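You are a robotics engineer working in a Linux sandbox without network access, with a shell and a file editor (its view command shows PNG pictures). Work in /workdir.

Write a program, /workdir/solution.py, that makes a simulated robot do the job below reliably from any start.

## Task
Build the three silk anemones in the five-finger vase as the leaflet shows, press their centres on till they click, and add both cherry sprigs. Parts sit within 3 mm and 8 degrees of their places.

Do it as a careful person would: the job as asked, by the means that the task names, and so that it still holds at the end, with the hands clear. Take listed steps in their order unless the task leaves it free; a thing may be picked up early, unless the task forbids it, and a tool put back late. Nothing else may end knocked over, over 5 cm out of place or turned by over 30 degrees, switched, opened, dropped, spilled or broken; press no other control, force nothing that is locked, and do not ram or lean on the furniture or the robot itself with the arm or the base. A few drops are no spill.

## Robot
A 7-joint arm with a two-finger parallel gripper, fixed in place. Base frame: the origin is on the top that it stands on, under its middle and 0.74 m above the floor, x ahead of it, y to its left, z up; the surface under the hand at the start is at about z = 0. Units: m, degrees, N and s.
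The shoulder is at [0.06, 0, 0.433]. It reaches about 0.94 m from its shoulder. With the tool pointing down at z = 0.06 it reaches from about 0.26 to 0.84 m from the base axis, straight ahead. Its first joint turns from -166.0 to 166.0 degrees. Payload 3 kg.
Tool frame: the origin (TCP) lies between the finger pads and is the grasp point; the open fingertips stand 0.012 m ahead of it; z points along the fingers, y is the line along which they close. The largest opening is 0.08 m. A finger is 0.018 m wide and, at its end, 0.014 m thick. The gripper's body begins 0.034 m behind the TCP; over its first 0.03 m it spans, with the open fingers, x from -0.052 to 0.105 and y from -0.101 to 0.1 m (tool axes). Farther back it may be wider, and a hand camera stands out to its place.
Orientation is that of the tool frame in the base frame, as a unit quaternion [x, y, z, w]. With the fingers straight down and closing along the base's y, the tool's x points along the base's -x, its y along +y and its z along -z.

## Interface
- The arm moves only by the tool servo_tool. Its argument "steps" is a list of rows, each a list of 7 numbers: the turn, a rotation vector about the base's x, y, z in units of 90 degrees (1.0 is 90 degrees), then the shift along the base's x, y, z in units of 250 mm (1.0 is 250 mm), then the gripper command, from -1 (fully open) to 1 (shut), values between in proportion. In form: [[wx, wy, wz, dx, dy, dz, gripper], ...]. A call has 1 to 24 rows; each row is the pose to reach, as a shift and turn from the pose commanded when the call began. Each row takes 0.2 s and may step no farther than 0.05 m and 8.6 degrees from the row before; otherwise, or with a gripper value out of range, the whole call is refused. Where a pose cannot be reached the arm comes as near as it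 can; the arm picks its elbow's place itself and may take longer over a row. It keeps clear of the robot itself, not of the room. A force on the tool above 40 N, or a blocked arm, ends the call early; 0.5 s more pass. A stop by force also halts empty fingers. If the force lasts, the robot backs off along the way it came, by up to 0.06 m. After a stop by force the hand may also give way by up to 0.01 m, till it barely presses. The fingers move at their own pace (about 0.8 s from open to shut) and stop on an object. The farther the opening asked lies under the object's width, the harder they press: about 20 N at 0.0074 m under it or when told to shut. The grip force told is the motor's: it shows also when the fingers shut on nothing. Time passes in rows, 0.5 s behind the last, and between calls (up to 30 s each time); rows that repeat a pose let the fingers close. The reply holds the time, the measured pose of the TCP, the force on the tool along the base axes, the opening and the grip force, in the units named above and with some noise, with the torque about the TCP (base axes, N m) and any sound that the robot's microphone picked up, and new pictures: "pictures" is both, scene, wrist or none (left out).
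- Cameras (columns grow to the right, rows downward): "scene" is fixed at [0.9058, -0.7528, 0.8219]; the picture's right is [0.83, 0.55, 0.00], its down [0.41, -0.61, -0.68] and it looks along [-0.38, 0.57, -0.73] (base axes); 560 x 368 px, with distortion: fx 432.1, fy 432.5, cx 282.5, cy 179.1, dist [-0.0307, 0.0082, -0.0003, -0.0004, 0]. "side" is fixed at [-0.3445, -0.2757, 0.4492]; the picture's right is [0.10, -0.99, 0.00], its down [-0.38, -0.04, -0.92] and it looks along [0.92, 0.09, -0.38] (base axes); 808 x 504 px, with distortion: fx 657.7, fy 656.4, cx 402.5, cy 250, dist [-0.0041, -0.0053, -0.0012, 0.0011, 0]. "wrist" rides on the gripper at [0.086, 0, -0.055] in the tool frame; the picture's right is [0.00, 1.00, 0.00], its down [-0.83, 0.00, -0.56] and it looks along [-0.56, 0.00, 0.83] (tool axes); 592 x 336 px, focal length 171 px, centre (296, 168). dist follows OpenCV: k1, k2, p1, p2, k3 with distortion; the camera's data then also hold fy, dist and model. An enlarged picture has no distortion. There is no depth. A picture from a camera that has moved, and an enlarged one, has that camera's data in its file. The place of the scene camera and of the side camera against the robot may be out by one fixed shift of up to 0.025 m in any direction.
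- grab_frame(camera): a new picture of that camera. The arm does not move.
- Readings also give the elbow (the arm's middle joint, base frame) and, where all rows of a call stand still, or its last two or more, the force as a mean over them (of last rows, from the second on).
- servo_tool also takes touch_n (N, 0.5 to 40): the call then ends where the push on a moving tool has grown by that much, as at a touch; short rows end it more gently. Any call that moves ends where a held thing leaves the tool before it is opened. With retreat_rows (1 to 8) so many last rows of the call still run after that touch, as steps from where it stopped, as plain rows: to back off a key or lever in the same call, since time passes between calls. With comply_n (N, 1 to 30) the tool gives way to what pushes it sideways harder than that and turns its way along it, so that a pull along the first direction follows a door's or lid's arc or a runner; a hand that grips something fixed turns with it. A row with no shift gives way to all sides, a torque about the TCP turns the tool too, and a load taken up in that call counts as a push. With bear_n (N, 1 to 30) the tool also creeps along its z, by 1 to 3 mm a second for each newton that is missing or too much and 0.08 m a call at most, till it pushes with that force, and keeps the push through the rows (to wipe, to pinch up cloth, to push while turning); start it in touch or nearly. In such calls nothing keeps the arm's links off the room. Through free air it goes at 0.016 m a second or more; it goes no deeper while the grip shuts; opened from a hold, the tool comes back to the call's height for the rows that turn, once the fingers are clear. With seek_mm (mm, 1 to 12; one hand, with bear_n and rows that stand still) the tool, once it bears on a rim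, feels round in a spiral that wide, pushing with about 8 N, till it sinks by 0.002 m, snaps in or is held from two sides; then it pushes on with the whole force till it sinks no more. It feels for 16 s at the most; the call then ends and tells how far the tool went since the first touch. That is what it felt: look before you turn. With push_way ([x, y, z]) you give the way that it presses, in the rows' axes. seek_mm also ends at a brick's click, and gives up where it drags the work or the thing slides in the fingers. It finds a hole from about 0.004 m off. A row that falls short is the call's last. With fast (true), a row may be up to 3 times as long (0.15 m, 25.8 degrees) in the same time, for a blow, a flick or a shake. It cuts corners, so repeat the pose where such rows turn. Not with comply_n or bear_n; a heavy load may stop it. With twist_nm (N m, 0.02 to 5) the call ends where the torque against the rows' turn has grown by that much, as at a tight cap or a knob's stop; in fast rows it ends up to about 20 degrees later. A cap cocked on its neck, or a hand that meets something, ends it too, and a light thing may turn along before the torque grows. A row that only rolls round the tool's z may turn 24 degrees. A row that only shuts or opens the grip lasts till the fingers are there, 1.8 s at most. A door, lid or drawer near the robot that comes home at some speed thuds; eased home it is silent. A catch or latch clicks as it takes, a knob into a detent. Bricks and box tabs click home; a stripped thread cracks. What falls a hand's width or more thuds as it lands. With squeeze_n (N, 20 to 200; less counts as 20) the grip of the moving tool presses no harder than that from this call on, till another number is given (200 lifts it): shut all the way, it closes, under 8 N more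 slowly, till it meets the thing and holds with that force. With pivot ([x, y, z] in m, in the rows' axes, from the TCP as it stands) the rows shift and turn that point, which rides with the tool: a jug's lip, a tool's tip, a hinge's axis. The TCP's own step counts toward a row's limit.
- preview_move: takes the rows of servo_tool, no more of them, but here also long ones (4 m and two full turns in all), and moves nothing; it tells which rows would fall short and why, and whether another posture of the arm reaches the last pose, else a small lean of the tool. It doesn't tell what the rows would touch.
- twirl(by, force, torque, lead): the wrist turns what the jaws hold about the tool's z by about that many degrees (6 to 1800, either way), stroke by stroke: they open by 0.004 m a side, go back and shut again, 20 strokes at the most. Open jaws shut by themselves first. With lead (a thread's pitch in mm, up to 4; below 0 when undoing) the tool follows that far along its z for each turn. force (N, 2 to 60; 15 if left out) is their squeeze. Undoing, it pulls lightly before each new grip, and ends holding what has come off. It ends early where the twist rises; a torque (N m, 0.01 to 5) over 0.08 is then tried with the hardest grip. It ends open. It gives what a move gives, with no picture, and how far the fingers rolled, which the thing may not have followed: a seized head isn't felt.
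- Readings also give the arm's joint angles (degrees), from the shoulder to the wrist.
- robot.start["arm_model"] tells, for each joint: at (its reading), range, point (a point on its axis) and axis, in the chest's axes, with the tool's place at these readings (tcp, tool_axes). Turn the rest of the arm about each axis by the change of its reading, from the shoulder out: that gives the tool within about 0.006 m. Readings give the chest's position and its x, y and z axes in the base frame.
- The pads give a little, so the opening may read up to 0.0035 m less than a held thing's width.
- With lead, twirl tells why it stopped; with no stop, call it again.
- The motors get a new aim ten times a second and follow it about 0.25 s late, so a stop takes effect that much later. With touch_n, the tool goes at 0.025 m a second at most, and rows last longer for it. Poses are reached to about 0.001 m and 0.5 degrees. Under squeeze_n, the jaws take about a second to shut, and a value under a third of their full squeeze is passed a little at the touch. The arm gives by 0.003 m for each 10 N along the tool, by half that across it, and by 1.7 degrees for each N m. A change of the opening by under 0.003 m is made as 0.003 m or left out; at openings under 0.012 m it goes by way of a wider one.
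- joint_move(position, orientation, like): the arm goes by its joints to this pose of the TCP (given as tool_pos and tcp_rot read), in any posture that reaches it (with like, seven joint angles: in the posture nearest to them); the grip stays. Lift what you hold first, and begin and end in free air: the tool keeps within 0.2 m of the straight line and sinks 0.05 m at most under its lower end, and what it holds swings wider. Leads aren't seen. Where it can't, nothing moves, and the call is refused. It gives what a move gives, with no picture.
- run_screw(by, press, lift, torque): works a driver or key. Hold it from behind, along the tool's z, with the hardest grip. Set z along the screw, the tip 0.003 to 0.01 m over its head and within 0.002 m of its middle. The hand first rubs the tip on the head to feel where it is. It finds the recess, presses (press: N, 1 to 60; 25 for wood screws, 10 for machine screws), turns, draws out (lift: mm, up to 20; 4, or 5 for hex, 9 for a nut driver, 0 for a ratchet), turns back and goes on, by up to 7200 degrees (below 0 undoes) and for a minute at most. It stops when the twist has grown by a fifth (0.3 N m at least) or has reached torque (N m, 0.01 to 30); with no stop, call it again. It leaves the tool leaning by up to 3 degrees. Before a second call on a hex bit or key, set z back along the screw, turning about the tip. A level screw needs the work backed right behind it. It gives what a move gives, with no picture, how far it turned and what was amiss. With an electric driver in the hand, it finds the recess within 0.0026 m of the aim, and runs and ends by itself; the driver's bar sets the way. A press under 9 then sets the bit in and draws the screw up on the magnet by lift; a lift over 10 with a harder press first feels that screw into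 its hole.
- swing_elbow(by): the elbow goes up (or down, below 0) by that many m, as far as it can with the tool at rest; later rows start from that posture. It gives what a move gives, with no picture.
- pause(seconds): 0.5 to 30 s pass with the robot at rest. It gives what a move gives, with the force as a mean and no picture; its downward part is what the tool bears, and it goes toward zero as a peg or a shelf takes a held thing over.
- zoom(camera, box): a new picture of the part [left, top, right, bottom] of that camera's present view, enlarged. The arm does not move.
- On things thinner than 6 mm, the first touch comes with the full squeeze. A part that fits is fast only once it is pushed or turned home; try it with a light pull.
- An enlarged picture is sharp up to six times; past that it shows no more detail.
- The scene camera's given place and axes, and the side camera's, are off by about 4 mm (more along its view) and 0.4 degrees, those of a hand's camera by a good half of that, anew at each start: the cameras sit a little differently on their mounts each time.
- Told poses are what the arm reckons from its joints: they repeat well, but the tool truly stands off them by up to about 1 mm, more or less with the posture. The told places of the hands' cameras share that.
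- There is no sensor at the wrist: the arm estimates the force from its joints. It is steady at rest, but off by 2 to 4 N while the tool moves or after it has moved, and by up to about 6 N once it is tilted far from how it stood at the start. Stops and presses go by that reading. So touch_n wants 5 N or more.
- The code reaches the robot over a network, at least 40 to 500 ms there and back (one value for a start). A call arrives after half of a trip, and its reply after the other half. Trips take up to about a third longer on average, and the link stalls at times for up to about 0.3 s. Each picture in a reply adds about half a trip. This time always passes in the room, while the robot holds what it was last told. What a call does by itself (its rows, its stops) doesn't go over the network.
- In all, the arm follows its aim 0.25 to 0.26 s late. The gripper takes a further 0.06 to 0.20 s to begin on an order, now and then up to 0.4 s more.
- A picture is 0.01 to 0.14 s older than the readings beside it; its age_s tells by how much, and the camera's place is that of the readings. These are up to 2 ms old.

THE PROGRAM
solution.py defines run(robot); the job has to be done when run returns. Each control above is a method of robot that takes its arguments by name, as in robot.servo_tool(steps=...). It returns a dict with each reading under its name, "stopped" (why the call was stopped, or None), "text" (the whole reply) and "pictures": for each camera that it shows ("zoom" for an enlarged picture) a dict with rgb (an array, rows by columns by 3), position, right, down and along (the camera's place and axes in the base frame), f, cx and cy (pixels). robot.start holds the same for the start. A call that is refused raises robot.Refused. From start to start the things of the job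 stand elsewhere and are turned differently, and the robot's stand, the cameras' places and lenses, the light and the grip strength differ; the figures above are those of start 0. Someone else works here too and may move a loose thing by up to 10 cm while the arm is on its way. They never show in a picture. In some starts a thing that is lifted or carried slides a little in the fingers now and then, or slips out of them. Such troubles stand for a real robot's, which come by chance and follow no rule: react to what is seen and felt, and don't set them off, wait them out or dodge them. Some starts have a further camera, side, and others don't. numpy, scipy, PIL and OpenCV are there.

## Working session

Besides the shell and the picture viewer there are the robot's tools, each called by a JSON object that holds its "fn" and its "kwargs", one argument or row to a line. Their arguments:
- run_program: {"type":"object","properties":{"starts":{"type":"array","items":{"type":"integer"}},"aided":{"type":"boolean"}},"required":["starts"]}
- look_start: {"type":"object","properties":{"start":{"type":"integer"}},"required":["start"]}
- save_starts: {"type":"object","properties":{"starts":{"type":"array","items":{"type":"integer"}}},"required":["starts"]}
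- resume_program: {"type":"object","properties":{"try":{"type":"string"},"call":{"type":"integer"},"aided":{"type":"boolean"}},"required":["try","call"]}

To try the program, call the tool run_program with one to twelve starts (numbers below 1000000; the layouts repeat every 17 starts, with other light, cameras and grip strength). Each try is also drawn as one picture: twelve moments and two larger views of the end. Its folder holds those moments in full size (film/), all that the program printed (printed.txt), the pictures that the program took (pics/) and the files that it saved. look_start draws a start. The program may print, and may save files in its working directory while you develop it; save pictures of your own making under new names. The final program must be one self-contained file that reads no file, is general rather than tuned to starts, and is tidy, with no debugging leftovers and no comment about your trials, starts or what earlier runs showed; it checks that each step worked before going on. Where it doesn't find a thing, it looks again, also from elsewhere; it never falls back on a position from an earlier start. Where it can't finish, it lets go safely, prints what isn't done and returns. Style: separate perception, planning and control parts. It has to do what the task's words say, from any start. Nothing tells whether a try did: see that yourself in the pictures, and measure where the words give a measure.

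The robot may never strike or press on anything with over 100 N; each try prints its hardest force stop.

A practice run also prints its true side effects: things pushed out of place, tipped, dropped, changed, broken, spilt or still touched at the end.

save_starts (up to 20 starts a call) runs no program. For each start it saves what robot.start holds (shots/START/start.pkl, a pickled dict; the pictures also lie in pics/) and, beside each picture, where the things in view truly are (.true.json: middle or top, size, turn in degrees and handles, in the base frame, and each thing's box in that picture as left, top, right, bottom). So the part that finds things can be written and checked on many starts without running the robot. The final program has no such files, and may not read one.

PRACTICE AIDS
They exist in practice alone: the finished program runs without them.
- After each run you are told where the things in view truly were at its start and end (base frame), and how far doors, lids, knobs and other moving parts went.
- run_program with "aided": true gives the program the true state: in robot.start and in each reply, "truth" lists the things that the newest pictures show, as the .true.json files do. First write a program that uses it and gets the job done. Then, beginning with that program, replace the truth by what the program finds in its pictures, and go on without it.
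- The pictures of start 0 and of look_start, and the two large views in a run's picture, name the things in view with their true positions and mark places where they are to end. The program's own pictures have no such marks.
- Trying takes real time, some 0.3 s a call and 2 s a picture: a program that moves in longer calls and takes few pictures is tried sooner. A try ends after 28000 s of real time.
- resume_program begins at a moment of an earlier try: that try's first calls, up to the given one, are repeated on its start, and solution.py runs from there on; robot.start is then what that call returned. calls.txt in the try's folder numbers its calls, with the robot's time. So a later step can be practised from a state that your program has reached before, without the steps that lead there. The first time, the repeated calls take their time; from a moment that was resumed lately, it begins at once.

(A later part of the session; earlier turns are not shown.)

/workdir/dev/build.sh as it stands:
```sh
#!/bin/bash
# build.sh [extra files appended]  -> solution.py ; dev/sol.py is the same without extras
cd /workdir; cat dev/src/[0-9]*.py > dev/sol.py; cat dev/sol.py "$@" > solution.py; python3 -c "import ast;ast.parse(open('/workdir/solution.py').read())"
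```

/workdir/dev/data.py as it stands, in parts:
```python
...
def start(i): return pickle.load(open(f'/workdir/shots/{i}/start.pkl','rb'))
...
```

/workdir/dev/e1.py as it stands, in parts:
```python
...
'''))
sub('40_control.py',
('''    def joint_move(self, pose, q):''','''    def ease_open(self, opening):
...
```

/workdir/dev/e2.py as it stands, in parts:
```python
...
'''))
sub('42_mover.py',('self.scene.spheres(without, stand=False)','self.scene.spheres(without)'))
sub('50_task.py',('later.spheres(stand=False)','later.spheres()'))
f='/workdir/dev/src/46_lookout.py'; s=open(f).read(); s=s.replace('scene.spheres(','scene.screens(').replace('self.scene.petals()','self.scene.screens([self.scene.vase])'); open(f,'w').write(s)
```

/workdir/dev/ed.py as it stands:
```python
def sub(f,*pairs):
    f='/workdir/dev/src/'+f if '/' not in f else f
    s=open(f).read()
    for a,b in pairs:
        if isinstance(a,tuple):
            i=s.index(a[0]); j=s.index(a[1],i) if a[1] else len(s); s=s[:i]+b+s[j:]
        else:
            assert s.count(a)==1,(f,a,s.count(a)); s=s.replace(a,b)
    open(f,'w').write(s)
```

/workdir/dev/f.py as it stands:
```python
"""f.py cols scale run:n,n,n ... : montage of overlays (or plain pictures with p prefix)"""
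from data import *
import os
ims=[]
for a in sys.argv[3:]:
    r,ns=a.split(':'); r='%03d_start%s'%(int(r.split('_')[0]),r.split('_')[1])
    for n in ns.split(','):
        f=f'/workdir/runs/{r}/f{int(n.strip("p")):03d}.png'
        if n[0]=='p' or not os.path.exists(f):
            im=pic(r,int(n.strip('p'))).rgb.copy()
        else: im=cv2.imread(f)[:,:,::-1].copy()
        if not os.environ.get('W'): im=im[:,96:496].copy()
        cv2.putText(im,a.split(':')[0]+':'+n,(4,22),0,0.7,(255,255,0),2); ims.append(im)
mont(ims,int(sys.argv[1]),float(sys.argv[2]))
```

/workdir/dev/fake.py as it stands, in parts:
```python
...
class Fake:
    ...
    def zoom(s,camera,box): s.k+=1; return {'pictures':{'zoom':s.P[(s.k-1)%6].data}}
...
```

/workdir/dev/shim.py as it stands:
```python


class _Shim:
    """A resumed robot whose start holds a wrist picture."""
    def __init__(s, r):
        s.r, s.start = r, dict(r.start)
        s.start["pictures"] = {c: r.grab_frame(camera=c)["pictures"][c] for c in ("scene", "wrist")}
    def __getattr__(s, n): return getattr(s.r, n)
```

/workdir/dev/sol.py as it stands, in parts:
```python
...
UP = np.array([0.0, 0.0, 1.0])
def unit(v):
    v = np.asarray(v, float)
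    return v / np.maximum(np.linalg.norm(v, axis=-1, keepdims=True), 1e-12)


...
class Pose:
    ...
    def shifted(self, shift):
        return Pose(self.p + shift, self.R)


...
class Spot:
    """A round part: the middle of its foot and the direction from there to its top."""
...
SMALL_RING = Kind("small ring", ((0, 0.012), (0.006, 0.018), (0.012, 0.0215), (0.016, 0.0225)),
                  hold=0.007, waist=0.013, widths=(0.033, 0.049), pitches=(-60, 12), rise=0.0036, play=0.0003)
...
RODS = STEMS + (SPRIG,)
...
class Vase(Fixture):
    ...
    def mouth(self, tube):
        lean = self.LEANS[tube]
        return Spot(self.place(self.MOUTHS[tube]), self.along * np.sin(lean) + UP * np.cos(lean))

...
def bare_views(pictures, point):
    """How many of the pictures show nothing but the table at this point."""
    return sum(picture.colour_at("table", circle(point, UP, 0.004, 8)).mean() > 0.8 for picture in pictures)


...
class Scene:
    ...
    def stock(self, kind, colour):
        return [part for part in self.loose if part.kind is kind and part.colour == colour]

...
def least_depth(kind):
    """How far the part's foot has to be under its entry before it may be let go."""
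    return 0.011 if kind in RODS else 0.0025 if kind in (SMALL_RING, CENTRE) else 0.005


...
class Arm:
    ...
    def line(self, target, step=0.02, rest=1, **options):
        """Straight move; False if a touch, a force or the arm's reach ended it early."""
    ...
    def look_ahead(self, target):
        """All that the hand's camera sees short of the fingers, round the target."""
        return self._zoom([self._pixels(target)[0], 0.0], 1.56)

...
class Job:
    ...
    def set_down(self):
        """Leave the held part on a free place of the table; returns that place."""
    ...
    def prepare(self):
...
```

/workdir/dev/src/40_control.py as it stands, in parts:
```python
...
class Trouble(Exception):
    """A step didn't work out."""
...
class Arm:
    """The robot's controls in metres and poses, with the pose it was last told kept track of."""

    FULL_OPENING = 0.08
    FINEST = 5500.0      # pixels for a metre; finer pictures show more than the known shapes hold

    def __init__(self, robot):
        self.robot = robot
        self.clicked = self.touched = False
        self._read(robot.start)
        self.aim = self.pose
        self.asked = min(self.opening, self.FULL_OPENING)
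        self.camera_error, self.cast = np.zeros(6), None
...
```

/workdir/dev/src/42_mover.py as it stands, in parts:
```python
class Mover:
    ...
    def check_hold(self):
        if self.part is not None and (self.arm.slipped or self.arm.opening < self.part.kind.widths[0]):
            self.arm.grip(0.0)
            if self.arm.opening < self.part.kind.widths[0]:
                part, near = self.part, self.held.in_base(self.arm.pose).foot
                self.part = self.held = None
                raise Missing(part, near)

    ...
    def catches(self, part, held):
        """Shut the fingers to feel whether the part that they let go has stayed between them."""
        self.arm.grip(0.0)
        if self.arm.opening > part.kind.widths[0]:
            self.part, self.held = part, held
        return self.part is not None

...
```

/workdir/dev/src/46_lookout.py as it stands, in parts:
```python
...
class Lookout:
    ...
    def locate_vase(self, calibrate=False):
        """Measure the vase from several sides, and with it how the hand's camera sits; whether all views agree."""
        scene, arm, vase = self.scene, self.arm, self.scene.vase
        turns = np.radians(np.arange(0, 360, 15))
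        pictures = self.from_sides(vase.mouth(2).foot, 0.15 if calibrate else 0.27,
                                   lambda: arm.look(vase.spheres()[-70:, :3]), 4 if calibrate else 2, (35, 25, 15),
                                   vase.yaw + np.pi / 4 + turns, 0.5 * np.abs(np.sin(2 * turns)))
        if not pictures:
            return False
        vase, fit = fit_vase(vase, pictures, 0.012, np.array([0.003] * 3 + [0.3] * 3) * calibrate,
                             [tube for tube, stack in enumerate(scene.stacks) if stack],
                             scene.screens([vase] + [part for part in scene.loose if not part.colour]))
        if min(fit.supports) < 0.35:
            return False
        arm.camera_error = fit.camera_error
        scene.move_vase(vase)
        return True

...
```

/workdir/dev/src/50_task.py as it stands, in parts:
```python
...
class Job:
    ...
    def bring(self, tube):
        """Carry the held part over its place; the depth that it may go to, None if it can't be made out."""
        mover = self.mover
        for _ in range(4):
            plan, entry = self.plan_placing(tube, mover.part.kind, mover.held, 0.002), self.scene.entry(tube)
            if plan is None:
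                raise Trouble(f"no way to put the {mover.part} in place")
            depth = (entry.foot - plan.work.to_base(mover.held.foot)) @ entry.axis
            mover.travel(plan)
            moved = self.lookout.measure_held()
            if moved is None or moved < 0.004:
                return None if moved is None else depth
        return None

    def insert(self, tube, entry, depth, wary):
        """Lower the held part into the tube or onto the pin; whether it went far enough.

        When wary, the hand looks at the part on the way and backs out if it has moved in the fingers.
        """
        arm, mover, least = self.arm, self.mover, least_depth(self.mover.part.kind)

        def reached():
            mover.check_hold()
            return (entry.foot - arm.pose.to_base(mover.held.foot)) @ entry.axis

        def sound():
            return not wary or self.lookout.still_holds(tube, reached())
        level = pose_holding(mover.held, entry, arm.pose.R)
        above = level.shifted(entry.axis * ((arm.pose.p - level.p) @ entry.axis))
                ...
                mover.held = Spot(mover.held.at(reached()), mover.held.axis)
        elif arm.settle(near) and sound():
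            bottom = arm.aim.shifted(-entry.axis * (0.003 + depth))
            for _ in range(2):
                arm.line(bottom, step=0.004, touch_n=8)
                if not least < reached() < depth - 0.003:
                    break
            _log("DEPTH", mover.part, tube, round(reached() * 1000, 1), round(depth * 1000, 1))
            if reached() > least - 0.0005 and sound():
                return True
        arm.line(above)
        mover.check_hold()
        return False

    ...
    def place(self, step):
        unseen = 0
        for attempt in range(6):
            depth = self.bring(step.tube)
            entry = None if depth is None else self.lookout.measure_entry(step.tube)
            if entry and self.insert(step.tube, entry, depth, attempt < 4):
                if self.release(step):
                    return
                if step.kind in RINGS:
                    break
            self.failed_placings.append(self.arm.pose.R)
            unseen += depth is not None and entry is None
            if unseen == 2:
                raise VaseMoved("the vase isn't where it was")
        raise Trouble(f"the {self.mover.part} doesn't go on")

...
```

```bash
cd /workdir/dev; cat > e.py <<'E'
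from ed import sub
sub('46_lookout.py',
("np.array([0.003] * 3 + [0.3] * 3) * calibrate","np.array([0.003] * 3 + [0.12] * 3) * calibrate"),
("        if min(fit.supports) < 0.35:\n","        if min(fit.supports) < 0.35 or any(bare_views(pictures, vase.mouth(tube).foot) for tube in (0, 4)):\n"))
sub('50_task.py',
("""        arm, mover, least = self.arm, self.mover, least_depth(self.mover.part.kind)
""","""        arm, mover, kind = self.arm, self.mover, self.mover.part.kind
        least = least_depth(kind)
        enough = max(least, depth - 0.009) if kind in RODS else least    # a rod that jams isn't in line with its tube
"""),
("if reached() > least - 0.0005 and sound():","if reached() > enough - 0.0005 and sound():"),
("        unseen = 0\n","        doubts = 0\n"),
("""            unseen += depth is not None and entry is None
            if unseen == 2:""","""            doubts += depth is not None and (entry is None or step.kind in RODS)
            if doubts == 2:"""))
E
python3 e.py; cd ../runs; for s in 113 114 118 119; do echo == $s; grep -v 'fit_fallen\|fit_at' 056_start$s/log.txt | awk '/do_step . short stem/{n++} /do_step . calyx/{exit} n>=1' | grep -v 'fit fit\|SHOWN' | cut -c1-150; done
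```

```text
== 113
[53] do_step 0 short stem green cpu 14
[53] pick short stem [ 199.09 -188.03    6.  ] pitch 30 cost 0.66 q [ -70.    4.   20.  165.  -17.   41. -184.]
[63] pick -> w 4.6 held [53.92 -0.6  94.  ] [-0.5   0.   -0.87]
[76] !! slid 4.0 w 4.6 held [56.6  -0.79 92.4 ] [-0.53  0.   -0.85]
[78] measure_held -> 1.0 w 4.6 held [57.03 -0.28 92.23] [-0.54  0.   -0.84]
[84] DEPTH short stem 0 28.2 28.3
[88] do_step 4 short stem green cpu 23
[88] pick short stem [ 155.09 -188.01    6.  ] pitch 30 cost 0.53 q [ -81.    1.   14.  169.   10.   39. -176.]
[98]    ~ stopped in row 6: the held thing left the tool; the commanded pose is now the measured one F [-0.4  1.2  1.5]
[99] !! check_hold Missing the short stem isn't where it should be
[99] find !! green short stem [ 0.15 -0.19  0.05]
[101] find -> True
[101] pick short stem [ 155.09 -188.01    6.  ] pitch 30 cost 0.43 q [ -81.    1.   14.  169.   10.   39. -176.]
[110] pick -> w 4.6 held [54.18 -0.28 94.32] [-0.5   0.   -0.87]
[116] measure_held -> 3.6 w 4.6 held [52.22 -1.21 96.06] [-0.48  0.01 -0.88]
[122] DEPTH short stem 4 27.9 28.3
== 114
[57] do_step 0 short stem green cpu 17
[57] pick short stem [  66.03 -167.95    6.  ] pitch 40 cost 1.63 q [-106.    2.    8.  171.   19.   47. -176.]
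[68] pick -> w 4.8 held [69.33 -0.45 83.77] [-0.64  0.   -0.77]
[82] !! slid 6.1 w 4.8 held [73.31 -0.54 81.2 ] [-0.67  0.   -0.74]
[84] measure_held -> 1.6 w 4.8 held [73.26  0.29 80.2 ] [-0.68 -0.   -0.73]
[90] DEPTH short stem 0 28.1 28.3
[94] do_step 4 short stem green cpu 26
[94] pick short stem [ 109.84 -172.08    6.  ] pitch 40 cost 1.82 q [ -67.    3.    4.  169.  -21.   47. -184.]
[106]    ~ stopped in row 6: the held thing left the tool; the commanded pose is now the measured one F [ 0.8  0.5 -1.4]
[107] !! check_hold Missing the short stem isn't where it should be
[107] find !! green short stem [ 0.11 -0.17  0.05]
[109] find -> True
[109] pick short stem [ 109.84 -172.08    6.  ] pitch 40 cost 1.78 q [ -67.    3.    4.  169.  -21.   47. -184.]
[121] pick -> w 4.8 held [69.29 -1.17 83.24] [-0.64 -0.   -0.77]
[136] !! slid 6.6 w 4.8 held [72.96 -0.28 79.58] [-0.68  0.   -0.74]
[138] measure_held -> 0.4 w 4.8 held [72.9  -0.25 79.91] [-0.68  0.   -0.74]
[144] DEPTH short stem 4 28.4 28.3
== 118
[55] do_step 0 short stem green cpu 16
[55] pick short stem [211.46 135.08   6.  ] pitch -30 cost 1.16 q [ 65.   1. -24. 170.   2.  39.   0.]
[58]    posture off [ 65.   1. -24. 170.   2.  39.   0.] [-39.   0.  39.  -0.  -1.   0.   1.]
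[69] pick -> w 5.0 held [-54.31   0.28  93.72] [ 0.5   0.   -0.87]
[79] measure_held -> 1.4 w 5.0 held [-53.33  -0.1   94.23] [ 0.49 -0.   -0.87]
[85]    ~ stopped in row 9: TOUCH F [0.4 0.1 1.1]
[85] DEPTH short stem 0 28.0 28.3
[89] do_step 4 short stem green cpu 24
[89] pick short stem [178.31 106.14   6.  ] pitch -44 cost 1.10 q [ 19.   4.   8. 171.  24.  49.   4.]
[98]    ~ stopped in row 6: the held thing left the tool; the commanded pose is now the measured one F [-0.3  0.5  1.1]
[99] !! check_hold Missing the short stem isn't where it should be
[99] find !! green short stem [0.18 0.11 0.05]
[103] find -> True
[103] pick short stem [178.31 106.14   6.  ] pitch -44 cost 1.32 q [ 19.   4.   8. 171.  24.  49.   4.]
[117] pick -> w 4.7 held [-75.37  -0.34  77.73] [ 0.7   0.   -0.72]
[134] !! slid 14.7 w 4.7 held [-65.74  -0.01  83.6 ] [ 0.61 -0.   -0.79]
[139] measure_held -> 0.2 w 4.7 held [-65.63   0.11  83.6 ] [ 0.61 -0.   -0.79]
[145] DEPTH short stem 4 26.6 28.3
== 119
[59] do_step 0 short stem green cpu 13
[59] pick short stem [ 159.15 -242.6     6.  ] pitch 20 cost 0.54 q [ -73.    2.    7.  168.  -25.   29. -192.]
[69] pick -> w 4.6 held [ 36.91   0.27 101.35] [-0.34 -0.   -0.94]
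[81] !! slid 4.0 w 4.6 held [ 39.85  -0.55 100.4 ] [-0.37 -0.   -0.93]
[86] measure_held -> 0.3 w 4.6 held [ 39.69  -0.41 100.55] [-0.37 -0.   -0.93]
[92] DEPTH short stem 0 28.3 28.3
[96] do_step 4 short stem green cpu 21
[96] pick short stem [ 115.29 -239.05    6.  ] pitch 20 cost 0.44 q [ -70.    1.   -7.  170.    9.   30. -176.]
[107]    ~ stopped in row 5: the held thing left the tool; the commanded pose is now the measured one F [ 0.7  2.8 -0.7]
[108] !! check_hold Missing the short stem isn't where it should be
[108] find !! green short stem [ 0.12 -0.24  0.05]
[110] find -> True
[110] pick short stem [ 115.29 -239.05    6.  ] pitch 20 cost 0.40 q [ -70.    1.   -7.  170.    9.   30. -176.]
[119] pick -> w 4.6 held [ 36.71  -0.11 101.79] [-0.34  0.   -0.94]
[134] !! slid 4.0 w 4.6 held [ 39.55  -0.78 100.8 ] [-0.37  0.   -0.93]
[136] measure_held -> 2.3 w 4.6 held [ 41.13  -0.5  100.16] [-0.39  0.   -0.92]
[145] DEPTH short stem 4 28.3 28.3
```

```bash
cd /workdir/runs; sl(){ awk -v a=$2 -v b=$3 -F'[][]' '$2>=a && $2<=b' 056_start$1/log.txt | grep -v 'fit_fallen\|fit_at' | cut -c1-190; }; sl 114 385 450; echo; sl 118 350 400; echo; sl 109 630 665
```

```text
[386] pick -> w 42.7 held [ 0.43 -0.27 19.03] [ 0.  0. -1.]
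[396]   fit fit_part<fit_held [82] sup 0.95 vis 0.86 [-0.08  0.75  0.2 ] [-6.28  0.12  0.  ]
[396] !! slid 6.1 w 42.0 held [ 0.39  2.57 19.14] [-0.   -0.11 -0.99]
[396] !! bring Trouble no way to put the red small ring in place
[396] set_down !! red small ring
[410] find !! red small ring [ 0.55 -0.15  0.01]
[414] examine [ 468.97 -201.17    0.  ]
[421] FALLEN small ring None 0.3
[421] examine [478.61 -68.47   0.  ]
[424]    posture off [  -9.    3.   -3.  151.    0.   26. -112.] [ -9.  14.  11. -12.  -1.  18. 119.]
[425]    ~ stopped: the held thing left the tool; the commanded pose is now the measured one F [0.  0.7 0.5]
[425] !! reach false
[429] FALLEN small ring None 0.3
[429] look_again !!
[443] look_again -> blue small ring [ 607. -295.]; centre [ 345. -336.]; centre [ 296. -334.]; white small ring [ 860. -162.]; centre [   3. -225.]; sprig [ 154. -176.]; sprig [ 241. -184.]
[443] examine [ 521.58 -111.35    0.  ]
[449] FALLEN small ring (array([ 520.4 , -112.26,    8.  ]), array([0., 0., 1.])) 0.98
[449] find -> True
[449] pick red small ring [ 520.4  -112.26   -0.  ] pitch -30 cost 0.93 q [-35.  43.  15. 118.  11.  45.  28.]

[355]   fit fit_part<fit_held [74] sup 0.68 vis 1.00 [-0.4   0.18 -0.03] [-1.25 -1.45  0.  ]
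[355] measure_held -> 2.0 w 58.0 held [-0.82  0.45 17.31] [ 0.03 -0.02 -1.  ]
[356]   fit fit_pin<measure_entry [75] sup 0.57 vis 1.29 [ 0.32  0.4  -0.09] [-0.11  0.14  0.  ]
[360]   fit fit_part<still_held [76] sup 0.72 vis 1.00 [-0.   -0.23  0.06] [-0.54  0.07  0.  ]
[361] DEPTH white large ring 2 16.0 15.9
[362]   fit fit_part<still_held [77] sup 0.63 vis 1.00 [-0.44 -0.01  0.07] [-0.55  0.25  0.  ]
[365]   fit sits_home<sees_home [78] sup 0.23 vis 0.62 [-0.09  0.44  4.63] [-0.04 -0.11  0.  ]
[365] SEAT white large ring 4.63 0.1 0.23
[365] !! sees_home false
[366] !! release false
[366] !! place Trouble the white large ring doesn't go on
[366] set_down !! white large ring
[377]    ~ stopped in row 4: TOUCH F [ 0.5  1.  -0.1]
[382] find !! white large ring [0.39 0.36 0.01]
[386] examine [378.21 377.14   0.  ]
[390] FALLEN large ring (array([381.26, 375.79,   9.  ]), array([0., 0., 1.])) 0.84
[390] find -> True
[390] pick white large ring [381.26 375.79  -0.  ] pitch -0 cost 0.05 q [ 49.  38.   0. 132.  -1.  10. -20.]

[631]   fit fit_part<fit_held_rod [128] sup 0.94 vis 0.96 [ 0.27 -0.51 -0.16] [-0.8   1.73  0.  ]
[631] !! slid 4.8 w 16.9 held [75.58  0.62 85.26] [-0.66 -0.01 -0.75]
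[633]   fit fit_part<fit_held_rod [129] sup 0.93 vis 0.87 [-0.2   0.17 -0.28] [-0.37 -0.14  0.  ]
[633] measure_held -> 1.0 w 16.9 held [75.17  1.35 85.16] [-0.66 -0.01 -0.75]
[634]   fit fit_mouth<measure_entry [130] sup 0.88 vis 1.00 [-0.39 -0.97  0.03] [0. 0. 0.]
[640] SHOWN 1.0 0.42857142857142855
[641] DEPTH sprig 3 11.9 12.3
[642] SHOWN 1.0 0.0
[645] !! sees_home false
[646] !! release Missing the sprig isn't where it should be
```

```bash
cd /workdir/dev; sed -n 396,414p ../runs/056_start114/calls.txt | tr '\n' ';' | cut -c1-700; W=1 python3 f.py 3 0.7 56_114:82,p83,p84,p85,p86,p87
```

```text
396 514.6 s zoom;397 517.4 s joint_move;398 518.6 s joint_move;399 519.9 s joint_move;400 521.1 s joint_move;401 522.1 s joint_move;402 523.2 s joint_move;403 524.2 s joint_move;404 525.3 s joint_move;405 528.0 s servo_tool;406 530.0 s servo_tool;407 531.5 s servo_tool;408 533.0 s servo_tool;409 534.5 s servo_tool;410 536.4 s servo_tool;411 538.9 s joint_move;412 539.1 s zoom;413 542.3 s joint_move;414 542.5 s zoom;
```

View /workdir/dev/m.png

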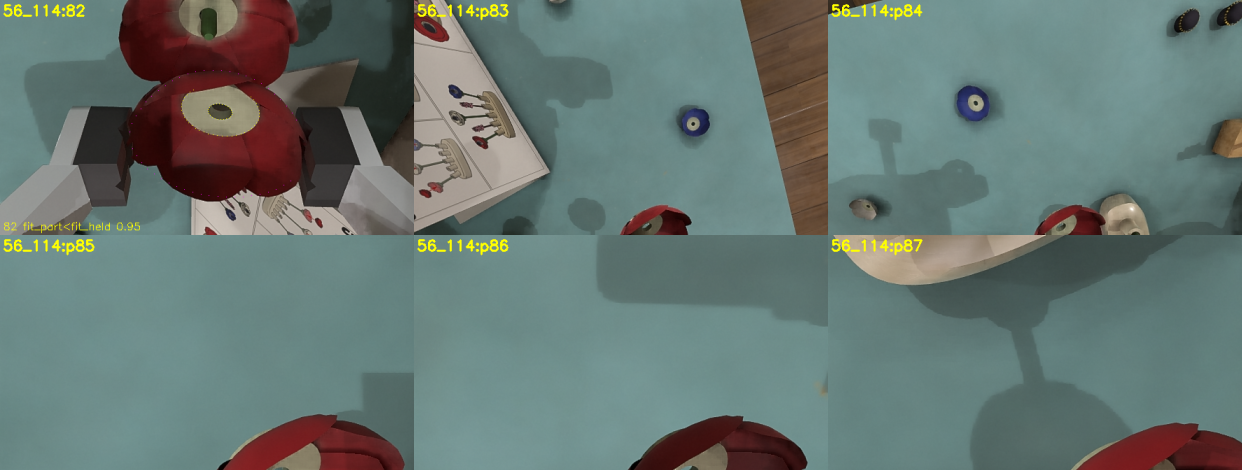

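```bash
cd /workdir; cat > solution.py <<'E'
import cv2
def run(robot):
    print(robot.start['grip_width'], robot.start['gripper_force'], robot.start['tool_pos'])
    r=robot.zoom(camera='wrist',box=[148,84,444,252]); cv2.imwrite('z.png',r['pictures']['zoom']['rgb'][:,:,::-1])
E
cat dev/mkres.py
```

```text
"""mkres.py run call : solution.py that goes on from the state saved at that call"""
import sys,base64,subprocess,glob,re
run,call=sys.argv[1],int(sys.argv[2])
raw=open(f'/workdir/runs/{run}/state{call:04d}.pkl','rb').read()
open('/workdir/dev/res.py','w').write(f'''
import base64 as _b64
_ST = _pk.loads(_b64.b64decode({base64.b64encode(raw)!r}))
_N['call'] += {call} - 2
def _prep(j):
    st, s = _ST, j.scene
    K = {{k.name: k for k in (LONG_STEM, SHORT_STEM, SPRIG, CALYX, LARGE_RING, SMALL_RING, CENTRE)}}
    s.table = Table(st['table']['middle'], st['table']['yaw'])
    for k, c in (('vase', Vase), ('rack', Rack), ('leaflet', Leaflet)): setattr(s, k, st[k] and c(*st[k]))
    P = lambda p: Part(K[p[0]], p[1], Spot(p[2], p[3]), p[4])
    s.loose = [P(p) for p in st['loose']]; s.stacks = [[P(p) for p in x] for x in st['stacks']]
    j.arm.camera_error, j.arm.cast = st['err'], st['cast']
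    done = [x for x in STEPS if j.placed(x)]; f = j.do_step
    j.do_step = lambda x: None if x in done or {len(sys.argv) > 3} and STEPS.index(x) >= len(done) + {int(sys.argv[3]) if len(sys.argv) > 3 else 0} else f(x)
Job.prepare = _prep
_runjob = lambda robot: Job(_Shim(robot)).run()
''')
subprocess.run('cd /workdir; dev/build.sh dev/dbg.py dev/shim.py dev/res.py '+' '.join(sys.argv[4:]),shell=True)
```

{"fn": "resume_program", "kwargs": {
  "try": "056_start114",
  "call": 410
}}

```text
start 114: the program ran to its end; ended at 537 s after 1 calls; force stops 0; side effects: fl red inner is still touched; picture: runs/057_start114/film.png
truly, at the start (base frame, m): five-finger vase middle [0.394, -0.004, 0.04], turned -79.0 degrees; short flower stem middle [0.066, -0.169, 0.065], turned -6.0 degrees; calyx middle [0.233, -0.265, 0.005], turned 31.0 degrees; large petal ring middle [0.76, -0.308, 0.009], turned -168.0 degrees; small petal ring middle [0.532, -0.364, 0.008], turned -27.0 degrees; long flower stem middle [0.197, -0.183, 0.083], turned -6.0 degrees; calyx middle [0.3, -0.049, 0.005], turned 120.0 degrees; large petal ring middle [0.605, -0.223, 0.009], turned -90.0 degrees; small petal ring middle [0.859, -0.165, 0.008], turned 72.0 degrees; short flower stem middle [0.11, -0.174, 0.065], turned -6.0 degrees; calyx middle [0.428, -0.216, 0.005], turned 77.0 degrees; large petal ring middle [0.702, -0.198, 0.009], turned 120.0 degrees; small petal ring middle [0.607, -0.298, 0.008], turned -11.0 degrees; cherry blossom sprig middle [0.241, -0.187, 0.063], turned -6.0 degrees; cherry blossom sprig middle [0.153, -0.178, 0.063], turned -6.0 degrees; flower centre middle [0.343, -0.338, 0.01], turned -145.0 degrees
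truly, at the end (base frame, m): five-finger vase middle [0.394, -0.004, 0.04], turned -79.0 degrees; short flower stem middle [0.411, -0.095, 0.106], turned 94.0 degrees; calyx middle [0.412, -0.106, 0.142], turned 48.0 degrees; large petal ring middle [0.413, -0.109, 0.156], turned -177.0 degrees; small petal ring middle [0.535, -0.154, 0.045], turned 65.0 degrees; long flower stem middle [0.393, -0.004, 0.126], turned 42.0 degrees; calyx middle [0.393, -0.004, 0.182], turned 141.0 degrees; large petal ring middle [0.393, -0.005, 0.196], turned -90.0 degrees; small petal ring middle [0.859, -0.165, 0.008], turned 72.0 degrees; short flower stem middle [0.376, 0.087, 0.106], turned 11.0 degrees; calyx middle [0.373, 0.098, 0.142], turned 118.0 degrees; large petal ring middle [0.373, 0.102, 0.155], turned -169.0 degrees; small petal ring middle [0.607, -0.298, 0.008], turned -11.0 degrees; cherry blossom sprig middle [0.241, -0.187, 0.063], turned -6.0 degrees; cherry blossom sprig middle [0.153, -0.178, 0.063], turned -6.0 degrees; flower centre middle [0.343, -0.338, 0.01], turned -145.0 degrees
0.0036 31.3 [0.5499, -0.1501, 0.0662]
```

View /workdir/runs/057_start114/z.png

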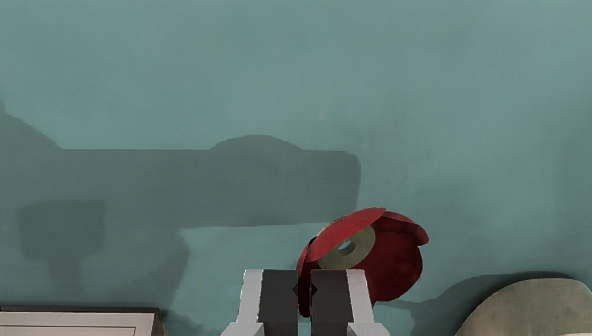

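```bash
cd /workdir/dev; cat > e.py <<'E'
from ed import sub
sub('42_mover.py',
("""            if self.arm.opening < self.part.kind.widths[0]:
                part, near""","""            if self.arm.opening < Arm.SHUT:
                part, near"""),
("        if self.arm.opening > part.kind.widths[0]:\n","        if self.arm.opening > Arm.SHUT:\n"))
sub('40_control.py',("    FULL_OPENING = 0.08\n","    FULL_OPENING, SHUT = 0.08, 0.001\n"))
sub('50_task.py',
("""        for _ in range(4):
            plan, entry = self.plan_placing""","""        for _ in range(4):
            if self.arm.opening < mover.part.kind.widths[0]:
                raise Trouble(f"the {mover.part} hangs askew in the fingers")
            plan, entry = self.plan_placing"""))
E
python3 e.py; ls ../runs/056_start114/state* | tr '\n' ' ' | sed 's/..\/runs\/056_start114\///g'; python3 mkres.py 056_start114 375 1 2>&1 | tail -1; cat shim.py
```

```text
state0025.pkl state0057.pkl state0094.pkl state0148.pkl state0184.pkl state0225.pkl state0264.pkl state0304.pkl state0339.pkl state0374.pkl state0483.pkl state0523.pkl state0564.pkl state0602.pkl state0644.pkl state0694.pkl state0732.pkl FileNotFoundError: [Errno 2] No such file or directory: '/workdir/runs/056_start114/state0375.pkl'


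class _Shim:
    """A resumed robot whose start holds a wrist picture."""
    def __init__(s, r):
        s.r, s.start = r, dict(r.start)
        s.start["pictures"] = {c: r.grab_frame(camera=c)["pictures"][c] for c in ("scene", "wrist")}
    def __getattr__(s, n): return getattr(s.r, n)
```

```bash
cd /workdir/dev; cat > x1.py <<'E'

def _runjob(robot):
    j = Job(_Shim(robot)); j.prepare(); j.arm.asked = 0.0
    part = j.scene.stock(SMALL_RING, 'red')[0]; j.scene.loose.remove(part)
    j.mover.part, j.mover.held = part, Spot(np.array([0.00039, 0.00257, 0.01914]), unit(np.array([0, -0.11, -0.99])))
    j.arm.line(j.arm.aim.shifted(UP * 0.02))
    _g = j.arm.grip
    def g(o, **k): _g(o, **k); print('grip', o, j.arm.opening, j.arm.pose.p.round(3))
    j.arm.grip = g
    print(j.set_down()); j.lookout.arm.look_ahead(j.arm.pose.p)
E
python3 mkres.py 056_start114 374 1 dev/x1.py
```

```text
(no output)
```

{"fn": "resume_program", "kwargs": {
  "try": "056_start114",
  "call": 410
}}

```text
start 114: the program ran to its end; ended at 556 s after 12 calls; force stops 0; side effects: none; picture: runs/058_start114/film.png
truly, at the start (base frame, m): five-finger vase middle [0.394, -0.004, 0.04], turned -79.0 degrees; short flower stem middle [0.066, -0.169, 0.065], turned -6.0 degrees; calyx middle [0.233, -0.265, 0.005], turned 31.0 degrees; large petal ring middle [0.76, -0.308, 0.009], turned -168.0 degrees; small petal ring middle [0.532, -0.364, 0.008], turned -27.0 degrees; long flower stem middle [0.197, -0.183, 0.083], turned -6.0 degrees; calyx middle [0.3, -0.049, 0.005], turned 120.0 degrees; large petal ring middle [0.605, -0.223, 0.009], turned -90.0 degrees; small petal ring middle [0.859, -0.165, 0.008], turned 72.0 degrees; short flower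 stem middle [0.11, -0.174, 0.065], turned -6.0 degrees; calyx middle [0.428, -0.216, 0.005], turned 77.0 degrees; large petal ring middle [0.702, -0.198, 0.009], turned 120.0 degrees; small petal ring middle [0.607, -0.298, 0.008], turned -11.0 degrees; cherry blossom sprig middle [0.241, -0.187, 0.063], turned -6.0 degrees; cherry blossom sprig middle [0.153, -0.178, 0.063], turned -6.0 degrees; flower centre middle [0.343, -0.338, 0.01], turned -145.0 degrees
truly, at the end (base frame, m): five-finger vase middle [0.394, -0.004, 0.04], turned -79.0 degrees; short flower stem middle [0.411, -0.095, 0.106], turned 94.0 degrees; calyx middle [0.412, -0.106, 0.142], turned 48.0 degrees; large petal ring middle [0.413, -0.109, 0.156], turned -177.0 degrees; small petal ring middle [0.543, -0.141, 0.008], turned 87.0 degrees; long flower stem middle [0.393, -0.004, 0.126], turned 42.0 degrees; calyx middle [0.393, -0.004, 0.182], turned 141.0 degrees; large petal ring middle [0.393, -0.005, 0.196], turned -90.0 degrees; small petal ring middle [0.859, -0.165, 0.008], turned 72.0 degrees; short flower stem middle [0.376, 0.087, 0.106], turned 11.0 degrees; calyx middle [0.373, 0.098, 0.142], turned 118.0 degrees; large petal ring middle [0.373, 0.102, 0.155], turned -169.0 degrees; small petal ring middle [0.607, -0.298, 0.008], turned -11.0 degrees; cherry blossom sprig middle [0.241, -0.187, 0.063], turned -6.0 degrees; cherry blossom sprig middle [0.153, -0.178, 0.063], turned -6.0 degrees; flower centre middle [0.343, -0.338, 0.01], turned -145.0 degrees
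grip 0.0 0.0036 [ 0.55 -0.15  0.07]
grip 0.08 0.0799 [ 0.55 -0.15  0.02]
grip 0.0 0.0 [ 0.55 -0.15  0.07]
[ 0.55 -0.15  0.02]
```

```bash
cd /workdir/runs; for d in 0[3-5]*; do if [ -f $d/printed.txt ] && grep -q 'Not done\|Nothing\|EXC' $d/printed.txt; then echo "$d: $(grep -v 'under it is lacking' $d/printed.txt | head -2 | tr '\n' ' ' | cut -c1-170)"; fi; done; echo; ls -d 0[3-5]* | sed 's/_.*//' | uniq -c | awk '$1>3' | tr -s ' ' | tr '\n' ';'; cat ../dev/rep.py
```

```text
030_start17: Not done: the centre for tube 1: the centre isn't where it should be. Not done: the centre for tube 5: the centre isn't where it should be. 
030_start18: Not done: the white large ring for tube 3: the white large ring isn't where it should be. Not done: the centre for tube 1: no free way for the arm. 
030_start20: Not done: the centre for tube 1: the centre isn't where it should be. Not done: the centre for tube 3: it isn't to be seen. 
030_start21: Not done: the centre for tube 5: the centre isn't where it should be. Not done: the centre for tube 3: the centre isn't where it should be. 
030_start25: Not done: the centre for tube 1: the centre isn't where it should be. Not done: the centre for tube 5: the centre isn't where it should be. 
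030_start28: Not done: the centre for tube 1: the centre isn't where it should be. 
034_start20: Not done: the blue small ring for tube 5: it isn't to be seen. 
034_start21: Not done: the red small ring for tube 1: it isn't to be seen. Not done: the white small ring for tube 3: it isn't to be seen. 
040_start20: Not done: the white small ring for tube 3: it isn't to be seen. 
040_start21: Not done: the blue small ring for tube 5: it isn't to be seen. 
040_start22: Not done: the blue small ring for tube 5: it isn't to be seen. 
046_start20: Not done: the white small ring for tube 3: the white small ring is out of the hand's reach. 
047_start94: Not done: the white small ring for tube 3: the vase isn't where it was. 
051_start92: EXC y for the arm") <run_path>.Trouble: no free way for the arm 
053_start102: Not done: the red small ring for tube 1: the red small ring is out of the hand's reach. 
053_start103: Not done: the white large ring for tube 3: it isn't to be seen. 
053_start108: Not done: the calyx for tube 3: it isn't to be seen. 
053_start99: Not done: the sprig for tube 4: it can't be taken so that it would go on. 
056_start116: Not done: the long stem for tube 3: the long stem isn't where it should be. Not done: the sprig for tube 2: the vase isn't where it was. 

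 6 030; 6 034; 6 040; 12 047; 12 053; 12 056;"""rep.py run... : short report of events in the runs' logs"""
import sys,glob,re
for r in sys.argv[1:]:
  for d in sorted(glob.glob(f'/workdir/runs/{int(r):03d}_*' if r.isdigit() else f'/workdir/runs/{r}')):
    L=open(d+'/log.txt').read().split('\n'); step=''; out=[]; low=[]; last=None
    for l in L:
        m=re.match(r'\[(\d+)\] (.*)',l)
        if not m: continue
        n,t=m.groups(); t=t.strip()
        if t.startswith('do_step '): step=t[8:].split(' cpu')[0]; continue
        bad='!!' in t or t.startswith(('FALLEN','Traceback','posture off')) or ('heard' in t and 'snap' not in t) or (t.startswith('~') and 'TOUCH' not in t and 'snap' not in t)
        if t.startswith('DEPTH'):
            v=[float(x) for x in re.findall(r'-?\d+\.\d+',t)]; bad=v[1]-v[0]>2.5
        if t.startswith('PRESS'): bad=not t.startswith(('PRESS 12','PRESS 16'))
        m=re.match(r'fit (\S+) (\[.*?\]) sup (\S+)',t)
        if m and float(m[3])<0.45 and not re.search('fit_held|fit_fallen',m[1]): low.append(f"{m[1].replace('fit_','').replace('measure','m').replace('part<','')}{m[2]}{m[3]}")
        if bad:
            t=re.sub(r' +',' ',t.replace('!! ','').replace('; the commanded pose is now the measured one',''))[:90]
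            if step!=last: out.append(f"\n  {step}:"); last=step
            out.append(f" [{n}] {t};")
    print(d.split('/')[-1], '' if 'Traceback' not in '\n'.join(L) else L[-3][:120], ''.join(out))
    if low: print('  low:',' '.join(low))
```

```bash
cd /workdir/runs; for d in 046_start20 053_start102; do echo == $d; grep -h 'survey ->' $d/log.txt | cut -c1-420; grep -h 'FALLEN' $d/log.txt | tail -2 | cut -c1-150; grep -h 'pick .*small' $d/log.txt | cut -c1-120; done; cat ../dev/mc.py | head -50
```

```text
== 046_start20
[331] FALLEN small ring (array([ 451.06, -152.02,    8.  ]), array([0., 0., 1.])) 0.58
[319] pick white small ring [ 424.01 -168.23    0.  ] pitch -30 cost 0.86 q [-39.  36.   8. 130.  14.  41.  16.]
[322] !! pick Missing the white small ring isn't where it should be
== 053_start102
[24] survey -> calyx [ 281. -114.]; white large ring [ 789. -160.]; calyx [ 473. -252.]; centre [ 531. -236.]; calyx [ 351. -255.]; blue small ring [ 497. -334.]; centre [ 349. -366.]; red large ring [ 664. -181.]; white small ring [ 586. -227.]; centre [ 203. -319.]; blue large ring [ 693. -356.]; red small ring [ 808. -296.]; long stem [ 247. -248.]; short stem [ 116. -238.]; short stem [ 160. -241.]; sprig [ 291. 
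[270] FALLEN small ring (array([ 864.74, -363.87,    8.  ]), array([0., 0., 1.])) 0.98
[257] pick red small ring [ 807.66 -295.78    0.  ] pitch 10 cost 0.48 q [-24.  76.   4.  53.  -4.  41.   0.]
[261] !! pick Missing the red small ring isn't where it should be
[270] pick blue small ring [ 496.76 -333.72    0.  ] pitch -10 cost 0.08 q [-37.  43.  -1. 114.   5.  33.   8.]
[299] pick white small ring [ 585.8  -227.04    0.  ] pitch -10 cost 0.11 q [-22.  45.   0. 110. -10.  34. -24.]
"""mc.py seed n : moved parts that can't be taken"""
import sys,glob,re,pickle,time,numpy as np
from data import *
from scipy.spatial.distance import cdist
S._log=lambda *a:None
RUNS=['023_start19','023_start23','023_start24','023_start27','023_start29','023_start30','023_start31','034_start17','034_start18','034_start25','034_start28','040_start20','040_start21','040_start22','040_start26','040_start32','040_start33']
def case(run,call,place=None):
    j=job(run,call); step=next(s for s in S.STEPS if not j.placed(s)); st=j.scene.stock(step.kind,step.colour)
    part=st[0]
    if place is not None: part.spot=S.Spot(np.array([*place,0.]),S.UP)
    return j,step,part
def ways(j,step,part):
    if j.choose(step,[part])[1]: return 'direct'
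    for name,f in (('shift',S.grasps_of),('edge',S.edge_grasps_of)):
        if any(j.plan_grasp(part,g) for g in f(part)): return name
    return 'NONE'
if __name__=='__main__':
    rnd=np.random.default_rng(int(sys.argv[1])); cnt={}; bad=[]
    for k in range(int(sys.argv[2])):
        run=rnd.choice(RUNS); calls=[int(f[-8:-4]) for f in sorted(glob.glob(f'/workdir/runs/{run}/state*.pkl'))][3:15]
        call=int(rnd.choice(calls))
        try: j,step,part=case(run,call)
        except Exception as e: continue
        if part.sunk: continue
        sp=np.vstack([j.scene.spheres([part]),S.robot_stand()]); sp=sp[sp[:,2]-sp[:,3]<0.02]
        for _ in range(50):
            p=part.spot.foot+S.heading(rnd.uniform(0,6.28))*rnd.uniform(0.03,0.1)
            if (np.linalg.norm(sp[:,:2]-p[:2],axis=1)-sp[:,3]).min()>part.kind.radius+0.005 and j.scene.table.room(p)>0.05: break
        else: continue
        part.spot=S.Spot(p*[1,1,0],S.UP); w=ways(j,step,part); cnt[w]=cnt.get(w,0)+1
        if w=='NONE':
            bad.append((str(run),call,p[:2].round(4).tolist()))
            print(run,call,step,p[:2].round(3),'vase',j.scene.vase.local(p)[:2].round(3),'rack',j.scene.rack.local(p)[:2].round(3),'reach %.2f'%np.linalg.norm(p-j.mover.kin.shoulder),flush=True)
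    print(cnt); pickle.dump(bad,open(f'bad{sys.argv[1]}.pkl','wb'))
```

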